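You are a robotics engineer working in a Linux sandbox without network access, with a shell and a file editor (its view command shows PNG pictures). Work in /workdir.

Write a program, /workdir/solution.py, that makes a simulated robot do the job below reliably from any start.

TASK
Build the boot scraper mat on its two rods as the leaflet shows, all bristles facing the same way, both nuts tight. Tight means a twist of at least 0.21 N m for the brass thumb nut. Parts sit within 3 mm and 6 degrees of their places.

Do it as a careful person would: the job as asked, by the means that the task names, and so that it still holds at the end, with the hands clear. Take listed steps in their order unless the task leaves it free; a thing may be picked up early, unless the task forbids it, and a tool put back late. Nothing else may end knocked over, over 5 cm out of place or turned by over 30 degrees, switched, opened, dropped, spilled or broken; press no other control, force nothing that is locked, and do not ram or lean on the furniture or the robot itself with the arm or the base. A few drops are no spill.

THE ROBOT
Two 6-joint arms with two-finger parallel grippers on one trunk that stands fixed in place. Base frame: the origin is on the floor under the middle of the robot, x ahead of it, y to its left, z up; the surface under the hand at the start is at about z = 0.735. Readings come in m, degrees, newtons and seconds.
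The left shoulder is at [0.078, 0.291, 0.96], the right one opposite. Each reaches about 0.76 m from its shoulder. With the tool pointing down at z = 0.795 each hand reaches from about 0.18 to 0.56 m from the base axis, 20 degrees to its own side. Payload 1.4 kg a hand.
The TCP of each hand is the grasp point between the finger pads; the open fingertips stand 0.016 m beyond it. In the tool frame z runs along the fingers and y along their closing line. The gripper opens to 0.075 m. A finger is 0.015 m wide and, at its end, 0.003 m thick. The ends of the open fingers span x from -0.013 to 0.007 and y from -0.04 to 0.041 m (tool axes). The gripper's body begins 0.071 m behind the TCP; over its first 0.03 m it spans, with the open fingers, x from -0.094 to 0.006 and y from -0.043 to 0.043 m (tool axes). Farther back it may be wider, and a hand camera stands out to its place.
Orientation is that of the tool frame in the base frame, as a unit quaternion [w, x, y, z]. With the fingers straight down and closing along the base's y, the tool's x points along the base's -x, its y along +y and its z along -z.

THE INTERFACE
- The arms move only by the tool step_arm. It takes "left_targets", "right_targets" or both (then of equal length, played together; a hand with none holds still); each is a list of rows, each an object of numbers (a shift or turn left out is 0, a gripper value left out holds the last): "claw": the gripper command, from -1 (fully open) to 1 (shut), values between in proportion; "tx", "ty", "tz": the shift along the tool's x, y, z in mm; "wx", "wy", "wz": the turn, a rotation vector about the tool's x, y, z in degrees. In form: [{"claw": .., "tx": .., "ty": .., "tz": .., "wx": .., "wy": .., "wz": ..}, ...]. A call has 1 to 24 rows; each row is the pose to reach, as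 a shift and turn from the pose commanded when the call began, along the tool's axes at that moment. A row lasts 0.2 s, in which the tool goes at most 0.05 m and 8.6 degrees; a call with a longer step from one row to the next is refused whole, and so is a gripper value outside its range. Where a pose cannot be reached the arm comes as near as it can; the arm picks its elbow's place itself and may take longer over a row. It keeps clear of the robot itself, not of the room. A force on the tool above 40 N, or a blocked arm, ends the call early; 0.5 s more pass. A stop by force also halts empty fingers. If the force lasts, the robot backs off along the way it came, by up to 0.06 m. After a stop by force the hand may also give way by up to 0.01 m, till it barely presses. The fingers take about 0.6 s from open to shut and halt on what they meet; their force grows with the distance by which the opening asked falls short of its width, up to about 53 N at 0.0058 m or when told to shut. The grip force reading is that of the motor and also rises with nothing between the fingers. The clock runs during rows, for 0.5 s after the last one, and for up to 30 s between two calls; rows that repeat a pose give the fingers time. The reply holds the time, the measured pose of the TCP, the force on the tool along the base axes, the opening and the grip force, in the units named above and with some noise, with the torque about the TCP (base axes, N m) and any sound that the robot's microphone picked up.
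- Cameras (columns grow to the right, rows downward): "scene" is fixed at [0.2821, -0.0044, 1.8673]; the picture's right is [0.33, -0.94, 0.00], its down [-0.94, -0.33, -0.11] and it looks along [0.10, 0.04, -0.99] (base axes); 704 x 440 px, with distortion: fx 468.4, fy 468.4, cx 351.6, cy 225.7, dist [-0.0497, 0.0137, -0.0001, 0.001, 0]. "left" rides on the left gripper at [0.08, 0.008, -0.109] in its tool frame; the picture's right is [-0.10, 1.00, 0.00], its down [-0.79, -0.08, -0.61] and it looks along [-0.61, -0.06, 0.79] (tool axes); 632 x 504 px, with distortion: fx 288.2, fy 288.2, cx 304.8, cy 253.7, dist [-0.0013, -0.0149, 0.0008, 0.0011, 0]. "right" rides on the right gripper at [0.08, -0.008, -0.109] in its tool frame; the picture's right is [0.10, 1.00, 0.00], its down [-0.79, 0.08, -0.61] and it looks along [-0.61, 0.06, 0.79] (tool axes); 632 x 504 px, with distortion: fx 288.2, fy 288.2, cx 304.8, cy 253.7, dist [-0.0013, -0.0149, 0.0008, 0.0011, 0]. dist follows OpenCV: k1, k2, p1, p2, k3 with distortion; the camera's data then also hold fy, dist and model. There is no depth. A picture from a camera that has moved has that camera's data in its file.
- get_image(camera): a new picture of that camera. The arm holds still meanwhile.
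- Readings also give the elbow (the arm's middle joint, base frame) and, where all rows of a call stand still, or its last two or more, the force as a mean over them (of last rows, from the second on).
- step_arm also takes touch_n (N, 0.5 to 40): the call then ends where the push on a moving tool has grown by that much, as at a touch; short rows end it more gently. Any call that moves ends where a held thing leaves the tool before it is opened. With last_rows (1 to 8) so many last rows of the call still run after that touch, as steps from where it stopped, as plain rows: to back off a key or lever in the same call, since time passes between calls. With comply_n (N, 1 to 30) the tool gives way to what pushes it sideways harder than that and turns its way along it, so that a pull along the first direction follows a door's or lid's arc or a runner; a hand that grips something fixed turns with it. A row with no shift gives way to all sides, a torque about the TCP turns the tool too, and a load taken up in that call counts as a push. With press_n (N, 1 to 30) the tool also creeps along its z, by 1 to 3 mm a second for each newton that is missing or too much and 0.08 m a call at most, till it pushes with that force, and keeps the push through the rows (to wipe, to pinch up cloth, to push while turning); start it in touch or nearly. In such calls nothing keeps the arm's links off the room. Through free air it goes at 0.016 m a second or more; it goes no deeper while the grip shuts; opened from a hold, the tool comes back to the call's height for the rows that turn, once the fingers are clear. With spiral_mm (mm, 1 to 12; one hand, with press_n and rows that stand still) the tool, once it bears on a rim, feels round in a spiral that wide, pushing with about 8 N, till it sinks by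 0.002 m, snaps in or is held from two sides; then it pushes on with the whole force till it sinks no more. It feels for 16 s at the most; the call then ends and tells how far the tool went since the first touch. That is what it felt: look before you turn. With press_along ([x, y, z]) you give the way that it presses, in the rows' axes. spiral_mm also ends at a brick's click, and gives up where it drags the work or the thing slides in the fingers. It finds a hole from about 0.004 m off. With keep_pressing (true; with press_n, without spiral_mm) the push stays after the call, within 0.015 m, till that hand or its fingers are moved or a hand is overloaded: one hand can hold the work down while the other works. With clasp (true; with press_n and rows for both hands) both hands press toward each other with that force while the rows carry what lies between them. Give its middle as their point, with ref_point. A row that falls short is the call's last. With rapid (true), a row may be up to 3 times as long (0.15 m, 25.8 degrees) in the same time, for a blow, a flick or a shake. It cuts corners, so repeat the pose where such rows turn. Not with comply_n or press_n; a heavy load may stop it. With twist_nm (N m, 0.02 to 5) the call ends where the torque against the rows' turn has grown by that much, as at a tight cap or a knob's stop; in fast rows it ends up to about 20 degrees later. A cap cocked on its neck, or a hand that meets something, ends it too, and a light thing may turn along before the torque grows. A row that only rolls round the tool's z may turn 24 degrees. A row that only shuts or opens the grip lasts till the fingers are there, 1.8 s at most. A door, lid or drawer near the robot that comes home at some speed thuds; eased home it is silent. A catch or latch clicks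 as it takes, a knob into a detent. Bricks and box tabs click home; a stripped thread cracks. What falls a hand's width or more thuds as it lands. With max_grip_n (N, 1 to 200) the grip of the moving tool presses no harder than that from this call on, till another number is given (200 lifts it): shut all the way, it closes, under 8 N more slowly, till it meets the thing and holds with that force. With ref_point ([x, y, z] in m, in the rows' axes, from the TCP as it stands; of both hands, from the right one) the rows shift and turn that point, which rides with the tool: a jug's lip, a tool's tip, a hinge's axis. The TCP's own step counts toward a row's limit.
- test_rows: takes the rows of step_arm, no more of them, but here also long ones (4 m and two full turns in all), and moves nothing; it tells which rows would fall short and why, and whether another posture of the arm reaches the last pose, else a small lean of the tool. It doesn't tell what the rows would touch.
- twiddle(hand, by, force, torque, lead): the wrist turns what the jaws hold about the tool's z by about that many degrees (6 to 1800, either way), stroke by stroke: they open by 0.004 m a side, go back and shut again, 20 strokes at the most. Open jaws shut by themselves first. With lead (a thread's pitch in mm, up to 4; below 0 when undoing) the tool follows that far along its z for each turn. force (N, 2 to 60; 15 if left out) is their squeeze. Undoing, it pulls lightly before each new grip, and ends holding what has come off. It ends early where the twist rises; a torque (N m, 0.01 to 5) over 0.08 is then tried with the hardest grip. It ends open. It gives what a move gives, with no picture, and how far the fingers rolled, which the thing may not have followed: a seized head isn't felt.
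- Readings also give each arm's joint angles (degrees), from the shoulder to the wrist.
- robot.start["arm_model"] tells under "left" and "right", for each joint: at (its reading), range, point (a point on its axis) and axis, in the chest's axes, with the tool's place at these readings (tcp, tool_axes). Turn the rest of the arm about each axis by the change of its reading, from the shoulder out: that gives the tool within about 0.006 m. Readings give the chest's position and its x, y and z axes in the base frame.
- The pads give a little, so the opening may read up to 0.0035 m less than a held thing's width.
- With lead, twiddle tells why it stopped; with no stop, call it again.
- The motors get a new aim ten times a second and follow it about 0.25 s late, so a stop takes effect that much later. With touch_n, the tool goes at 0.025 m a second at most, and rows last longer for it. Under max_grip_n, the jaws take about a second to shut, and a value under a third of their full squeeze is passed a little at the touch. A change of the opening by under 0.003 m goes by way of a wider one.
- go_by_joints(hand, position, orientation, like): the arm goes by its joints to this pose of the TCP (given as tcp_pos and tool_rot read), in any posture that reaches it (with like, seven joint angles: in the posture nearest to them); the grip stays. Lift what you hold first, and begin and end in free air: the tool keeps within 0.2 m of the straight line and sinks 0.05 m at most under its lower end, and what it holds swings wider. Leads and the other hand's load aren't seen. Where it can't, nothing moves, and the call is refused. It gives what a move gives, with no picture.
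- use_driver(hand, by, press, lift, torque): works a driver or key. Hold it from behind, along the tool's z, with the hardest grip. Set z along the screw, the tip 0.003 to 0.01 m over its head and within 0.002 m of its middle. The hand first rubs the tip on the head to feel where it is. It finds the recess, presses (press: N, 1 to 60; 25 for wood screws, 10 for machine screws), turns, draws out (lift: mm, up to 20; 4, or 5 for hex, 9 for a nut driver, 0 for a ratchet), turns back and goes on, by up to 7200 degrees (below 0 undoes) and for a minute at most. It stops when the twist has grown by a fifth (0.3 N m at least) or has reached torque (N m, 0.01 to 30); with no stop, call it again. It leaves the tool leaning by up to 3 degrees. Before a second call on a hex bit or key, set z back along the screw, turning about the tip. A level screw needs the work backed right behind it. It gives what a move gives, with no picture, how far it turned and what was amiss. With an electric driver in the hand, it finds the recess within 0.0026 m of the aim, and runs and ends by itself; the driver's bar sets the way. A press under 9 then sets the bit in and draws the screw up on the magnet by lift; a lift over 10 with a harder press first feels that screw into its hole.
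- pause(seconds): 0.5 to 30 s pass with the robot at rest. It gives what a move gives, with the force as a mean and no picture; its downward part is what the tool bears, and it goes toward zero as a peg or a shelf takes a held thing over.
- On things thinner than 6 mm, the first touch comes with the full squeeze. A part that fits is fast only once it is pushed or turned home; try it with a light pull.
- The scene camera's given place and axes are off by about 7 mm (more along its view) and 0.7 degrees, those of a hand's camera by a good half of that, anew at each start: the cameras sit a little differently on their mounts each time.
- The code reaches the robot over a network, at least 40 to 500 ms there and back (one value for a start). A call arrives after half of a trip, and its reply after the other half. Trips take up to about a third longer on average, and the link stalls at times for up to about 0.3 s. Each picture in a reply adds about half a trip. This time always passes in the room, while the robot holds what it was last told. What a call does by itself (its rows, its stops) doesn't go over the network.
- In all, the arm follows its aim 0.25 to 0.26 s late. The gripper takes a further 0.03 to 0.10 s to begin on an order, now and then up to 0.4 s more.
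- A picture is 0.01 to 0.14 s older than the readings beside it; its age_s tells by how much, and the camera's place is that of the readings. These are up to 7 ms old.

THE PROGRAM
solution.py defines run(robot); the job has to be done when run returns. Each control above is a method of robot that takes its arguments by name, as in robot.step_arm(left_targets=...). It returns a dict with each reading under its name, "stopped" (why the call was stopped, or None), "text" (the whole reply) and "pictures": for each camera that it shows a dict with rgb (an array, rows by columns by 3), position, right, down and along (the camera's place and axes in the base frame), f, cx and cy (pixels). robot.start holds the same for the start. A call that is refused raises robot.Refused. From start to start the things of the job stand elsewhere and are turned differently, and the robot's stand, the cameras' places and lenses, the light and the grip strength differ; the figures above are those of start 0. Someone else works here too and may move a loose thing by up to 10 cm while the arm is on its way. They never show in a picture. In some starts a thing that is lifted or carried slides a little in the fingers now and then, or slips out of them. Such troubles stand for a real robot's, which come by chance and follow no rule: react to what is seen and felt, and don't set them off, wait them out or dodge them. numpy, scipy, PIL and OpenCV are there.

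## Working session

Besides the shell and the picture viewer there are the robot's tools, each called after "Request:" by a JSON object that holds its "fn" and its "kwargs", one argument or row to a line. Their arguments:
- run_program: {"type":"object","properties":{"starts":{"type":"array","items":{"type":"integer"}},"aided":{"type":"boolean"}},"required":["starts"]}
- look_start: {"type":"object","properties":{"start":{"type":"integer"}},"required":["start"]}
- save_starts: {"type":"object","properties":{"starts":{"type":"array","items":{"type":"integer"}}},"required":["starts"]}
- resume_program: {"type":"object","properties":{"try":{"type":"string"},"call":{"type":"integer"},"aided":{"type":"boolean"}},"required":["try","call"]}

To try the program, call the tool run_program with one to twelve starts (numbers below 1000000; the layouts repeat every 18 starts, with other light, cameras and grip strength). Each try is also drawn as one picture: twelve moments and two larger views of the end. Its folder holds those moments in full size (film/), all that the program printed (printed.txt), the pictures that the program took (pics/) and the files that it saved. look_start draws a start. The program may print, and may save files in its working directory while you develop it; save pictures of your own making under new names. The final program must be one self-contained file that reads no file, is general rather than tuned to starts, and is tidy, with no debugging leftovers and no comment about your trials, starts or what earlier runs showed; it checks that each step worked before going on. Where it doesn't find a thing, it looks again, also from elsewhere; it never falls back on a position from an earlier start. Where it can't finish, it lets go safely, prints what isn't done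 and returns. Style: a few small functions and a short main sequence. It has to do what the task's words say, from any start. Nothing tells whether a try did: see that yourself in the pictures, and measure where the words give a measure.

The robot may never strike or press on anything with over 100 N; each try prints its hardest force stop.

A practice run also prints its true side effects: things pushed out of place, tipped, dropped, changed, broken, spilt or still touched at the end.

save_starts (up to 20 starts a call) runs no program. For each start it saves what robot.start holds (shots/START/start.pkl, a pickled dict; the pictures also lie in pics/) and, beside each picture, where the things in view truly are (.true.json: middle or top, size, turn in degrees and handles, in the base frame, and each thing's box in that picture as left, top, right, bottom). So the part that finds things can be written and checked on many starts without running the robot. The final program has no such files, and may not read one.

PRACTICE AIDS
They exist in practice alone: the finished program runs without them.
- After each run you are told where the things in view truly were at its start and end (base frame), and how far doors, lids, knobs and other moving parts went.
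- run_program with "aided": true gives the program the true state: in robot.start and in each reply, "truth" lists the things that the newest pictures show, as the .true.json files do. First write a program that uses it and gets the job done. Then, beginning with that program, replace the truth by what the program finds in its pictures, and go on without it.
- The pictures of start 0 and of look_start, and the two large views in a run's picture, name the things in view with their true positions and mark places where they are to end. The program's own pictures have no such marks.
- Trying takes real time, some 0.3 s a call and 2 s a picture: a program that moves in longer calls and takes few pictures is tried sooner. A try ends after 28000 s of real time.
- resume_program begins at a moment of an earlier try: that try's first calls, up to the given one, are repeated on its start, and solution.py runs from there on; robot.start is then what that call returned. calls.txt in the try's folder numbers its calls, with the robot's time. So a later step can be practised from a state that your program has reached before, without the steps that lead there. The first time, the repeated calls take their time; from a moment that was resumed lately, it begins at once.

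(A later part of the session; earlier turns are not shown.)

```bash
cd /workdir && grep -h "put down" runs/021_*/debug.txt runs/01[4-9]_*/debug.txt | cut -c1-130 | head -50; grep -E " (spacer|nut|washer) 0\.[3-9]" runs/021_start70/debug.txt | head -30 | cut -c1-130;  grep -E "FAILED|pick" runs/021_start70/debug.txt | cut -c1-120 | head -30
```

```text
[44 118s c30] put down [-127.2   85.1    0.     0.     0.    63.6] [-0.3  2.2  0.7  0.3 -0.  -0.1]
[56 146s c31] put down [-91.2  41.4   0.    0.    0.   16.6] [ 0.  -0.9 -0.3 -0.1 -0.1 -0.4]
[108 288s c77] put down [-173.8   70.8    0.     0.     0.    17.7] [-3.3 -0.5  1.3 -0.1  0.3  0.3]
[79 188s c54] put down [-117.7   45.     0.     0.     0.   -47.8] [-0.8  0.5  4.1  0.5  0.2  0.1]
[98 225s c55] put down [-97.4   0.8   0.    0.    0.   36.2] [-0.  -0.7  2.2 -0.4  0.   0.2]
[111 254s c56] put down [-164.2 -103.4    0.     0.     0.    46.1] [-0.3  0.6  1.3 -0.2  0.   0. ]
[130 288s c57] put down [-151.4    8.7    0.     0.     0.    82.9] [-0.5  0.9  2.1  0.1  0.2 -0.1]
[638 1060s c200] put down [-53.7 251.7  11.6 -30.5  31.7  83.9] [-2.8 -0.2  9.7 -0.2 -1.   0.6]
[48 106s c32] put down [-111.8   41.7    0.     0.     0.     3.5] [-1.8 -3.3  2.2 -0.7  0.4  0.2]
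[61 134s c33] put down [-160.4  -60.5    0.    -0.    -0.  -109.4] [ 0.5 -0.9 -0.5 -0.   0.1 -0.2]
[74 159s c34] put down [-171.1  -16.2    0.     0.     0.   -72.9] [ 0.1 -1.9  0.5 -0.3  0.1  0.3]
[45 116s c46] put down [-134.7   73.     0.     0.     0.   119.1] [ 1.4  1.6  2.8  0.1 -0.6  0.1]
[422 857s c185] put down [-133.3   18.9    0.     0.     0.    10.7] [ 0.2  1.5  2.4  0.2 -0.1 -0.1]
[523 1057s c219] put down [-148.1  -11.2    0.     0.     0.   -64.8] [-0.5 -1.6 -1.2 -0.4 -0.  -0.2]
[597 1179s c243] put down [-129.2   69.3    0.    -0.    -0.  -119.3] [ 1.8  0.5 -1.1  0.  -0.3  0.1]
[649 1296s c263] put down [-150.   -54.6    0.    -0.    -0.  -175.5] [ 0.8  1.1  2.9  0.2  0.  -0. ]
[44 118s c46] put down [-116.1   14.2    0.     0.     0.   -14.3] [-0.7  0.1  0.8  0.2 -0.1  0.2]
[56 142s c47] put down [-114.1  -66.6    0.     0.     0.   -72.5] [-0.2 -1.1  1.  -0.  -0.1 -0.3]
[142 347s c88] put down [-100.6   61.7    0.     0.     0.   -62.3] [-0.6  1.3  1.5  0.4  0.1 -0. ]
[44 112s c35] put down [-114.    18.7    0.    -0.    -0.  -100.9] [ 0.8  0.7  1.6  0.4 -0.6 -0.2]
[59 147s c36] put down [-113.9   81.3    0.     0.     0.    49.4] [-0.9  0.2 -1.5 -0.   0.1 -0.1]
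[72 175s c38] put down [-141.4 -140.     0.     0.     0.    65. ] [-1.   2.1 -0.1  0.5 -0.1  0.1]
[116 290s c56] put down [-145.5   49.     0.    -0.    -0.  -140.5] [ 0.2  0.4 -0.  -0.1 -0.  -0.2]
[128 315s c57] put down [-90.8 -28.5   0.    0.    0.   36.3] [-0.3 -0.8  0.9 -0.3  0.1 -0. ]
[42 106s c37] put down [-116.1    7.6    0.     0.     0.    31.6] [-0.7  0.6  4.5 -0.2  0.2  0.1]
[54 129s c39] put down [-120.1  -56.6    0.     0.     0.    54.5] [-0.6  0.8 -0.5  0.5 -0.2 -0. ]
[66 151s c40] put down [-119.1   73.6    0.     0.     0.    13.8] [-0.5  0.4  3.1 -0.3  0.   0.1]
[78 175s c41] put down [-179.8   62.2    0.     0.     0.   110.5] [ 0.9  0.3  4.2 -0.1 -0.1 -0.1]
[95 211s c42] put down [-175.6  -71.     0.    -0.    -0.   -94.8] [ 0.5 -0.6  8.2 -0.2 -0.6 -0.2]
[45 106s c36] put down [-134.    17.8    0.     0.     0.    32.6] [-0.   2.5  1.1  0.1 -0.  -0.1]
[57 125s c36] put down [-173.7  -31.8    0.     0.     0.     1.6] [ 0.7  1.5  1.3 -0.  -0.1  0.1]
[70 151s c37] put down [-107.7  -77.4    0.    -0.    -0.  -114.9] [-0.8 -0.6  1.4 -0.2  0.1  0.1]
[44 94s c78] put down [-115.8   12.8    0.     0.     0.    12.4] [ 0.3  0.4  2.9 -0.1 -0.4  0.1]
[57 129s c80] put down [-116.5   69.3    0.     0.     0.     3.9] [ 0.8 -1.5  0.9 -0.3 -0.1 -0.1]
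[72 171s c81] put down [-103.9  -70.8    0.     0.     0.   -43.3] [ 0.1 -2.6  1.6 -0.3 -0.  -0.1]
[86 206s c82] put down [-159.4   -3.2    0.     0.     0.   114.5] [-0.1 -0.2 -1.4 -0.3  0.   0.2]
[102 256s c83] put down [-157.3   45.1    0.    -0.    -0.  -168.4] [-1.5  0.1  0.8  0.   0.2  0.4]
[47 140s c87] put down [-123.9   87.6    0.     0.     0.    55.3] [ 0.9  0.5 -0.1 -0.1 -0.2  0. ]
[61 179s c88] put down [-177.6   77.7    0.     0.     0.   137. ] [-0.5  0.2  1.5 -0.1 -0.  -0.2]
[52 136s c103] put down [-120.8   47.     0.     0.     0.   -16.2] [-1.3  1.2  2.3  0.2 -0.   0.1]
[65 176s c103] put down [-163.7 -100.5    0.     0.     0.   -25.1] [ 0.   0.7  0.7 -0.1 -0.2  0.2]
[80 219s c104] put down [-118.8    7.9    0.     0.     0.    98.5] [-0.1  2.3  1.4  0.4 -0.2  0.1]
[730 1744s c276] put down [-121.7   -9.6    0.     0.     0.    92.4] [-2.   6.3  3.4  1.6  0.6 -0.4]
[49 133s c106] put down [-120.2    4.2    0.     0.     0.   -40.6] [-0.3 -1.1 -0.8 -0.3 -0.1 -0.2]
[62 163s c107] put down [-129.5   61.9    0.     0.     0.    -1.3] [-2.5 -0.1 -1.6  0.1  0.4  0.2]
[75 198s c108] put down [-134.6 -125.5    0.     0.     0.   102.4] [ 1.   2.1  1.1  0.3 -0.3 -0.2]
[87 228s c109] put down [-100.6  -42.6    0.     0.     0.   -33.8] [-0.8 -0.6 -1.5 -0.1 -0.  -0. ]
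[44 90s c77] put down [-169.1  -51.2    0.     0.     0.    58.9] [-1.5  1.   0.   0.2 -0.  -0. ]
[56 122s c78] put down [-122.2   40.5    0.     0.     0.    11.1] [-0.7 -0.1  0.5 -0.1  0.   0. ]
[44 110s c43] put down [-121.7   18.9    0.    -0.    -0.  -101.8] [-1.3 -2.4  2.2 -0.7 -0.1  0.3]
[32 65s c29] spacer 0.83 0.87 0.94 0.91 [66. 66. 66. 66.] [  62.4 -150.7    0.2    0.    -0.1    0. ]
[32 65s c30] spacer 0.7 0.83 0.86 0.79 [66. 66. 66. 66.] [-179.2   -4.     0.3    0.1   -0.1   -0. ]
[32 65s c30] spacer 0.72 0.8 0.9 0.8 [66. 66. 66. 66.] [-48.5 129.1   0.2   0.2  -0.1   0. ]
[32 65s c30] spacer 0.84 0.9 0.95 0.88 [66. 65. 66. 66.] [ 61.4 -16.9   0.2   0.1  -0.1   0. ]
[32 65s c30] spacer 0.84 0.85 0.95 0.93 [66. 66. 66. 66.] [ -2.5 339.9  -0.1   0.1  -0.1   0. ]
[32 65s c31] spacer 0.5 0.72 0.76 0.6 [66. 65. 65. 66.] [-49.7 -22.    0.2   0.1  -0.1  -0. ]
[32 65s c31] spacer 0.69 0.72 0.89 0.85 [66. 66. 66. 66.] [-197.4  216.1    0.1    0.1   -0.1   -0. ]
[32 65s c31] spacer 0.68 0.76 0.85 0.83 [66. 66. 66. 66.] [-49.6 -80.8   0.1   0.1  -0.2  -0. ]
[32 65s c32] nut 0.75 0.84 0.89 0.84 [62. 62. 62. 62.] [ 51.6 -80.2   0.2  -0.   -0.2  -0. ]
[32 65s c32] nut 0.63 0.75 0.81 0.8 [60. 62. 62. 62.] [-184.3 -132.8    0.8    0.    -0.    -0. ]
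[32 65s c34] washer 0.57 0.7 0.79 0.76 [48. 48. 48. 48.] [-155.2  142.2   12.2   -0.    -0.    -0. ]
[32 65s c35] washer 0.5 0.7 0.73 0.68 [48. 48. 48. 48.] [-90.3 142.3  12.   -0.    0.    0. ]
[36 93s c37] lying nut 0.64 0.88 0.75 [62.] [ 1.6  0.5  3.6  0.  -0.2  0. ]
[48 116s c39] lying spacer 0.77 0.73 0.6 [66.] [ 2.1 -0.   0.8  0.4 -0.1  0. ]
[60 139s c40] lying spacer 0.97 0.92 0.88 [66.] [ 2.6  1.8  4.3  0.3 -0.1 -0. ]
[72 161s c41] lying spacer 0.66 0.73 0.59 [66.] [0.9 2.3 0.3 0.  0.  0. ]
[87 196s c42] lying spacer 0.72 0.82 0.74 [66.4] [-1.8 -4.2  1.4 -0.  -0.3  0. ]
[162 387s c91] lying spacer 0.92 0.96 0.87 [66.] [-0.5 -1.  -0.5  0.  -0.3 -0. ]
[171 406s c95] held spacer 0.77 [0.74 0.63] 0.67 [56. 31.] [ 0.6  1.1 -1.5 -1.6 -0.8  0. ] sd [0.2 0.2 0.2 0.8 0.7 0. ] tilt [-1.6
[180 414s c95] held spacer 0.77 [0.73 0.75] 0.71 [53. 33.] [-0.4  0.5 -0.9 -0.2  0.1  0. ] sd [0.2 0.2 0.2 0.7 0.7 0. ] tilt [-0.3
[185 419s c96] held spacer 0.75 [0.79 0.82] 0.76 [47. 32.] [ 0.4  0.6  0.2 -0.1  0.3  0. ] sd [0.3 0.2 0.2 0.8 0.8 0. ] tilt [0.5 
[192 442s c99] seated spacer 0.74 0.83 0.71 [56.] [ 0.3  0.2  1.3 -0.1  0.2 -0. ]
[197 452s c100] lying spacer 0.91 0.93 0.85 [66.] [-1.1 -2.1  1.8  0.2 -0.4 -0. ]
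[205 469s c104] held spacer 0.75 [0.72 0.81] 0.72 [54. 21.] [-0.3  2.1  1.7 -0.5 -1.1 -0. ] sd [0.4 0.3 0.3 0.8 0.6 0. ] tilt [-0.
[210 473s c105] held spacer 0.74 [0.69 0.8 ] 0.68 [54. 18.] [ 0.1 -0.6 -0.7  0.2  0.  -0. ] sd [0.4 0.3 0.2 0.8 0.6 0. ] tilt [0.3
[215 478s c105] held spacer 0.9 [0.78 0.93] 0.78 [39. 14.] [-0.1 -1.1  0.3  0.  -0.1 -0. ] sd [0.4 0.3 0.2 0.9 0.7 0. ] tilt [ 0.4
[221 498s c109] seated spacer 0.84 0.89 0.79 [58.] [-0.4 -0.1  0.5 -0.1 -0.2  0. ]
[284 610s c129] lying spacer 0.85 0.9 0.81 [48.] [-1.7  1.4  0.   0.2 -0.   0. ]
[294 629s c133] held spacer 0.94 [0.69 0.92] 0.6 [44. 25.] [ 2.4  1.1  0.7  0.9 -1.2 -0. ] sd [0.2 0.3 0.2 0.9 0.6 0. ] tilt [-1.7
[298 632s c134] held spacer 0.86 [0.68 0.81] 0.56 [44. 27.] [-0.1 -1.4 -0.9  0.5 -0.2 -0. ] sd [0.2 0.4 0.2 1.  0.6 0. ] tilt [-0.
[32 65s c37] pick right nut 7.9 [ 51.6 -80.2   0.2  -0.   -0.2  -0. ] tool z [ 0.26 -0.05 -0.97] 0.0475
[44 110s c38] pick right spacer 7.8 [ 61.4 -16.9   0.2   0.1  -0.1   0. ] tool z [ 0.65  0.24 -0.72] 0.04199999999999999
[56 133s c40] pick right spacer 7.8 [-48.5 129.1   0.2   0.2  -0.1   0. ] tool z [ 0.33  0.27 -0.9 ] 0.04199999999999999
[68 155s c41] pick right spacer 7.8 [-49.7 -22.    0.2   0.1  -0.1  -0. ] tool z [ 0.7   0.   -0.72] 0.04199999999999999
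[80 179s c41] pick left spacer 7.8 [-49.6 -80.8   0.1   0.1  -0.2  -0. ] tool z [ 0.69  0.12 -0.72] 0.041999999999999996
[98 215s c42] pick left bristle bar 7.7 [-35.1 213.6  -0.1  -0.3   0.4  90. ] tool z [ 0.26 -0.01 -0.97] 0.064
[136 293s c56] FAILED the right arm was stopped: stopped in row 18 (right hand): the arm was blocked; the commanded pose
[138 297s c58] FAILED the right arm was stopped: stopped in row 3 (right hand): the held thing left the tool; the comman
[158 378s c90] pick right spacer 7.8 [  62.4 -150.7    0.2    0.    -0.1    0. ] tool z [ 0.67  0.   -0.74] 0.0419999999
[193 444s c100] pick right spacer 7.8 [-119.6   73.9    0.     0.     0.    13.9] tool z [ 0.65  0.16 -0.74] 0.041999999
[222 499s c110] pick right slat 7.8 [ -35.  -209.5    0.5    0.6   -0.2   90. ] tool z [ 0.25  0.01 -0.97] 0.05399999999
[278 595s c129] pick left spacer 7.8 [ -2.5 339.9  -0.1   0.1  -0.1   0. ] tool z [ 0.12  0.66 -0.74] 0.0419999999999999
[314 663s c140] pick right spacer 7.8 [-121.1  -56.6    0.     0.     0.    54.5] tool z [ 0.18  0.64 -0.74] 0.041999999
[359 738s c152] pick left bristle bar 7.7 [-35.1 290.6  -0.3  -0.2   0.5  90. ] tool z [ 0.26 -0.01 -0.97] 0.064
[416 834s c168] pick left spacer 7.8 [-176.2  -71.5    0.    -0.    -0.   -95. ] tool z [-0.47 -0.47 -0.74] 0.0419999999
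[468 912s c181] pick right spacer 7.8 [-179.2   -4.     0.3    0.1   -0.1   -0. ] tool z [ 0.34  0.58 -0.74] 0.041999999
[509 980s c191] pick right slat 7.8 [ -35.  -279.1    0.4    0.6   -0.1   90. ] tool z [ 0.25  0.01 -0.97] 0.05399999999
[572 1081s c211] pick left spacer 7.8 [-180.4   63.     0.     0.     0.   110.4] tool z [ 0.23 -0.63 -0.74] 0.041999999
[611 1158s c224] pick right spacer 7.8 [-197.4  216.1    0.1    0.1   -0.1   -0. ] tool z [ 0.3   0.51 -0.81] 0.04199999
[642 1222s c237] pick left bristle bar 7.6 [-40.6 440.7 -11.7   0.8   0.8 -86.6] tool z [-0.    0.02 -1.  ] 0.064
[660 1252s c243] FAILED no free way for the right arm
[736 1372s c268] pick right slat 7.2 [ -50.3 -428.4   -3.2    6.4   -3.9   68.2] tool z [ 0.23  0.02 -0.97] 0.0539999999
[782 1465s c284] pick right washer 8.3 [-90.3 142.3  12.   -0.    0.    0. ] tool z [ 0.58  0.33 -0.74] 0.04199999999999
[824 1531s c297] pick right washer 8.3 [-155.2  142.2   12.2   -0.    -0.    -0. ] tool z [ 0.45  0.38 -0.81] 0.04199999
[853 1582s c307] pick right nut 7.9 [-117.     7.7    0.     0.     0.    31.8] tool z [ 0.66 -0.1  -0.74] 0.0475
[861 1599s c308] FAILED a nut slipped out of the right hand
[890 1660s c317] pick left nut 7.9 [-121.7    7.9    0.3    0.1    0.1    0. ] tool z [ 0.12 -0.66 -0.74] 0.0475
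[1057 1991s c332] pick right nut 7.9 [-185.1 -133.     0.4   -0.    -0.    -0. ] tool z [-0.2   0.55 -0.81] 0.0475
```

```bash
cd /workdir && wc -l src/*.py && cat src/d_parts.py
```

```text
   273 src/a_base.py
    65 src/a_debug.py
   314 src/b_view.py
   107 src/c_model.py
   139 src/d_parts.py
   135 src/e_arm.py
   221 src/f_cell.py
    74 src/g_survey.py
   249 src/h_pick.py
   229 src/i_thread.py
    84 src/j_long.py
    72 src/k_nut.py
   137 src/m_main.py
  2099 total


# ---------------------------------------------------------------- the parts

Kind = namedtuple('Kind', 'name count shape height width long waist bite sink caught release')

HOLE = 0.0045
SLAT = Kind('slat', 3, [BASE] + [Round((0, y, 0.0174), HOLE, 0, '') for y in (ROD_Y, -ROD_Y)], 0.018, 0.036, True, 0.011, 0.008, 0.016, 0.007, 0.025)
BAR = Kind('bristle bar', 3, [Box((0.0047, 0, 0.011), (0.0133, 0.1346, 0.0109), 'light'),
                              Box((-0.018, 0, 0.0108), (0.0094, 0.1313, 0.0085), 'coir')]
           + [Round((0, y, 0.0219), HOLE, 0, '') for y in (ROD_Y, -ROD_Y)], 0.022, 0.046, True, 0.012, 0.009, 0.018, 0.007, 0.029)
SPACER = Kind('spacer', 8, [Round((0, 0, 0.0078), 0.01175, 0.0074, 'black'), Round((0, 0, 0.0155), HOLE, 0, '')],
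              0.016, 0.024, False, 0.0095, 0.007, 0.012, 0.006, 0.04)
WASHER = Kind('washer', 2, [Round((0, 0, 0.001), 0.01175, 0.001, 'any'), Round((0, 0, 0.002), 0.0043, 0, '')],
              0.002, 0.024, False, 0.001, 0.006, 0.007, 0.004, 0.04)
NUT = Kind('nut', 2, [Round((0, 0, 0.0096), 0.0145, 0.005, 'brass'), Round((0, 0, 0.0023), 0.008, 0.0023, 'brass'),
                      Round((0, 0, 0.015), 0.0038, 0, '')], 0.015, 0.0295, False, 0.01, 0.0065, 0.012, 0.002, 0.046)
KINDS = (BAR, SLAT, SPACER, NUT, WASHER)
TOPPLE = shift(z=SPACER.width / 2) @ turn(1, 90) @ shift(z=-SPACER.height / 2)
CRADLE = [BASE] + RAILS + STOPS


class Part:
    """A part, with its pose: the origin is under its middle, a long part lies along y, bristles to -x."""

    def __init__(self, kind, pose):
        self.kind, self.pose, self.placed = kind, pose, False

    def blocks(self):
        return blocks_of(self.kind.shape, self.pose)

    def holes(self, pose=None):
        """The lower mouths of its holes, as it is or in that pose."""
        return place(self.pose if pose is None else pose, np.array([(0, ROD_Y, 0), (0, -ROD_Y, 0)]) * self.kind.long)

    def at_rods(self):
        return (norm(abs(self.holes()[:, :2]) - (0, ROD_Y), axis=1) < 0.012).all()

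    def toppled(self):
        return self.pose[2, 2] < 0.7

    def off_peg(self):
        return self.kind is WASHER and self.pose[2, 3] < PEG_TOP / 2

    def fallen(self):
        return self.toppled() or self.off_peg()

    def overlaps(self, others):
        taken = blocks_of(CRADLE) + [block for other in others for block in other.blocks()]
        return gap_to_blocks(place_balls(self.pose, self.balls()), taken) < -0.45 * min(self.kind.height, 0.012)

    def balls(self):
        """Balls that fill it, in its own frame."""
        if self.kind.long:
            middle = 0.018 - self.kind.width / 2
            return np.vstack([beads((middle + x, -0.125, self.kind.height / 2), (middle + x, 0.125, self.kind.height / 2),
                                    self.kind.height / 2, 14) for x in np.array([-0.5, 0.5]) * (self.kind.width - self.kind.height)])
        radius = min(self.kind.height / 2, 0.006)
        rim = place(turn(2, np.arange(0, 360, 45)), np.array([[self.kind.width / 2 - radius, 0, self.kind.height / 2]]))[:, 0]
        return np.c_[rim, np.full(8, radius)]


def ground_under(point):
    """The height of what lies under a point: a peg, the board or the table; in front, they end together."""
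    if min(norm(point[:2] - peg.middle[:2]) for peg in PEGS) < 0.008:
        return PEG_TOP
    x, y = point[:2] - BOARD.middle[:2]
    return 0.0 if x < BOARD.half[0] and abs(y) < BOARD.half[1] else TABLE_Z


def on_peg(pose):
    return bool(ground_under(pose[:3, 3]) == PEG_TOP)


def resting(kind, pose, bias=0.0):
    """The pose with which a part lies at that place; a long one may tip over the board's edge, the sooner for bias."""
    level = shift(*pose[:2, 3]) @ turn(2, heading(pose))
    if not kind.long:
        return shift(z=ground_under(pose[:3, 3])) @ level
    middle, half = kind.shape[0][:2]
    sole = np.array(list(product(np.linspace(-half[0], half[0], 5), np.linspace(-half[1], half[1], 28), [0])))
    ground = [ground_under(point) for point in place(level @ shift(middle[0]), sole)]
    height, across, along = linprog([1, bias, 0], -np.c_[np.ones(len(sole)), sole[:, :2]], np.negative(ground), bounds=(None, None)).x
    return level @ shift(middle[0], 0, height) @ turn(1, -np.degrees(across)) @ turn(0, np.degrees(along)) @ shift(-middle[0])


def fit_lying(views, kind, guess):
    """Fits a part that lies within about a centimetre of the guess."""
    if not kind.long:
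        return locate(views, kind.shape, guess, doubt(0.003, 0.0005, 0.5, 0), (4, 2), 4)
    rough, fine = np.diag([0.008, 0.008, 0.003, 1.5, 3, 3]), np.diag([0.004, 0.004, 0.001, 0.7, 2, 2])
    fits = []
    for attempt, bias in enumerate((-0.006, 0.006, 0.006, -0.006, 0, 0)):
        if attempt < 2 or max(fit.support for fit in fits) < 0.7:
            pose = search(blind(views, attempt % 2), kind.shape, resting(kind, guess, bias), rough, (5, 3, 2), 0.2 * attempt, 150)
            fits.append(refine(views, kind.shape, resting(kind, pose, bias), fine, pose))
    return best_fit(fits)


def best_views(views, kind, pose, count):
    """The views that show most of a part."""
    def worth(view):
        edge, pixel = view.edges(kind.shape, pose)
        return (edge.weight / pixel).sum() * (1 + unit(view.eye - pose[:3, 3])[2])
    return sorted(views, key=worth, reverse=True)[:count]


def candidates(views, kind, count):
    """Fits of a part at the places where one may lie, the likeliest first."""
    yaws = np.arange(0, 360 if kind is BAR else 180, 5) if kind.long else [0]
    shape = [kind.shape[0]._replace(colour='steel')] if kind is WASHER else kind.shape
    guesses = [shift(*peg.middle) for peg in PEGS if kind is WASHER]
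    for guess in guesses + likely_places(top_view(views), shape, yaws, count + (4 if kind.long else 50 if kind is WASHER else 12)):
        guess = resting(kind, guess)
        near = best_views(views, kind, guess, 4)
        fit = fit_lying(near, kind, guess)
        if kind is SPACER and fit.support < 0.7 and fit.contrast > 0.3:
            fit = best_fit([fit] + [locate(near, shape, guess @ turn(2, yaw) @ TOPPLE, np.diag([0.0005, 0.003, 0.003, 12, 0.5, 0.5]), (4, 2), 2)
                                    for yaw in range(0, 180, 30)])
        yield fit


def find_parts(views, kind, count, known):
    """Finds up to count parts of a kind that lie about, apart from the known parts.

    A fit has to be borne out better for a part that has fallen, and less well for a washer on its peg."""
    margins, parts = {}, []
    for fit in candidates(views, kind, count):
        DEBUG(kind.name, round(fit.merit, 2), round(fit.contrast, 2), round(fit.support, 2), round(fit.weakest, 2), fit.shown.round(), STEP(fit.pose))
        new = Part(kind, fit.pose)
        margin = min(fit.support, fit.weakest + 0.17) - (0.66 if new.fallen() else 0.5 if kind is WASHER else 0.55)
        if margin > 0 and fit.contrast > 0.1 and fit.shown.sum() > 20:
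            margins[new], parts = margin, []
            for part in sorted(margins, key=margins.get, reverse=True):
                if len(parts) < count and not part.overlaps(known + parts):
                    parts.append(part)
            if len(parts) == count and margins[parts[-1]] > (0.08 if kind is WASHER else 0.15):
                break
    return parts
```

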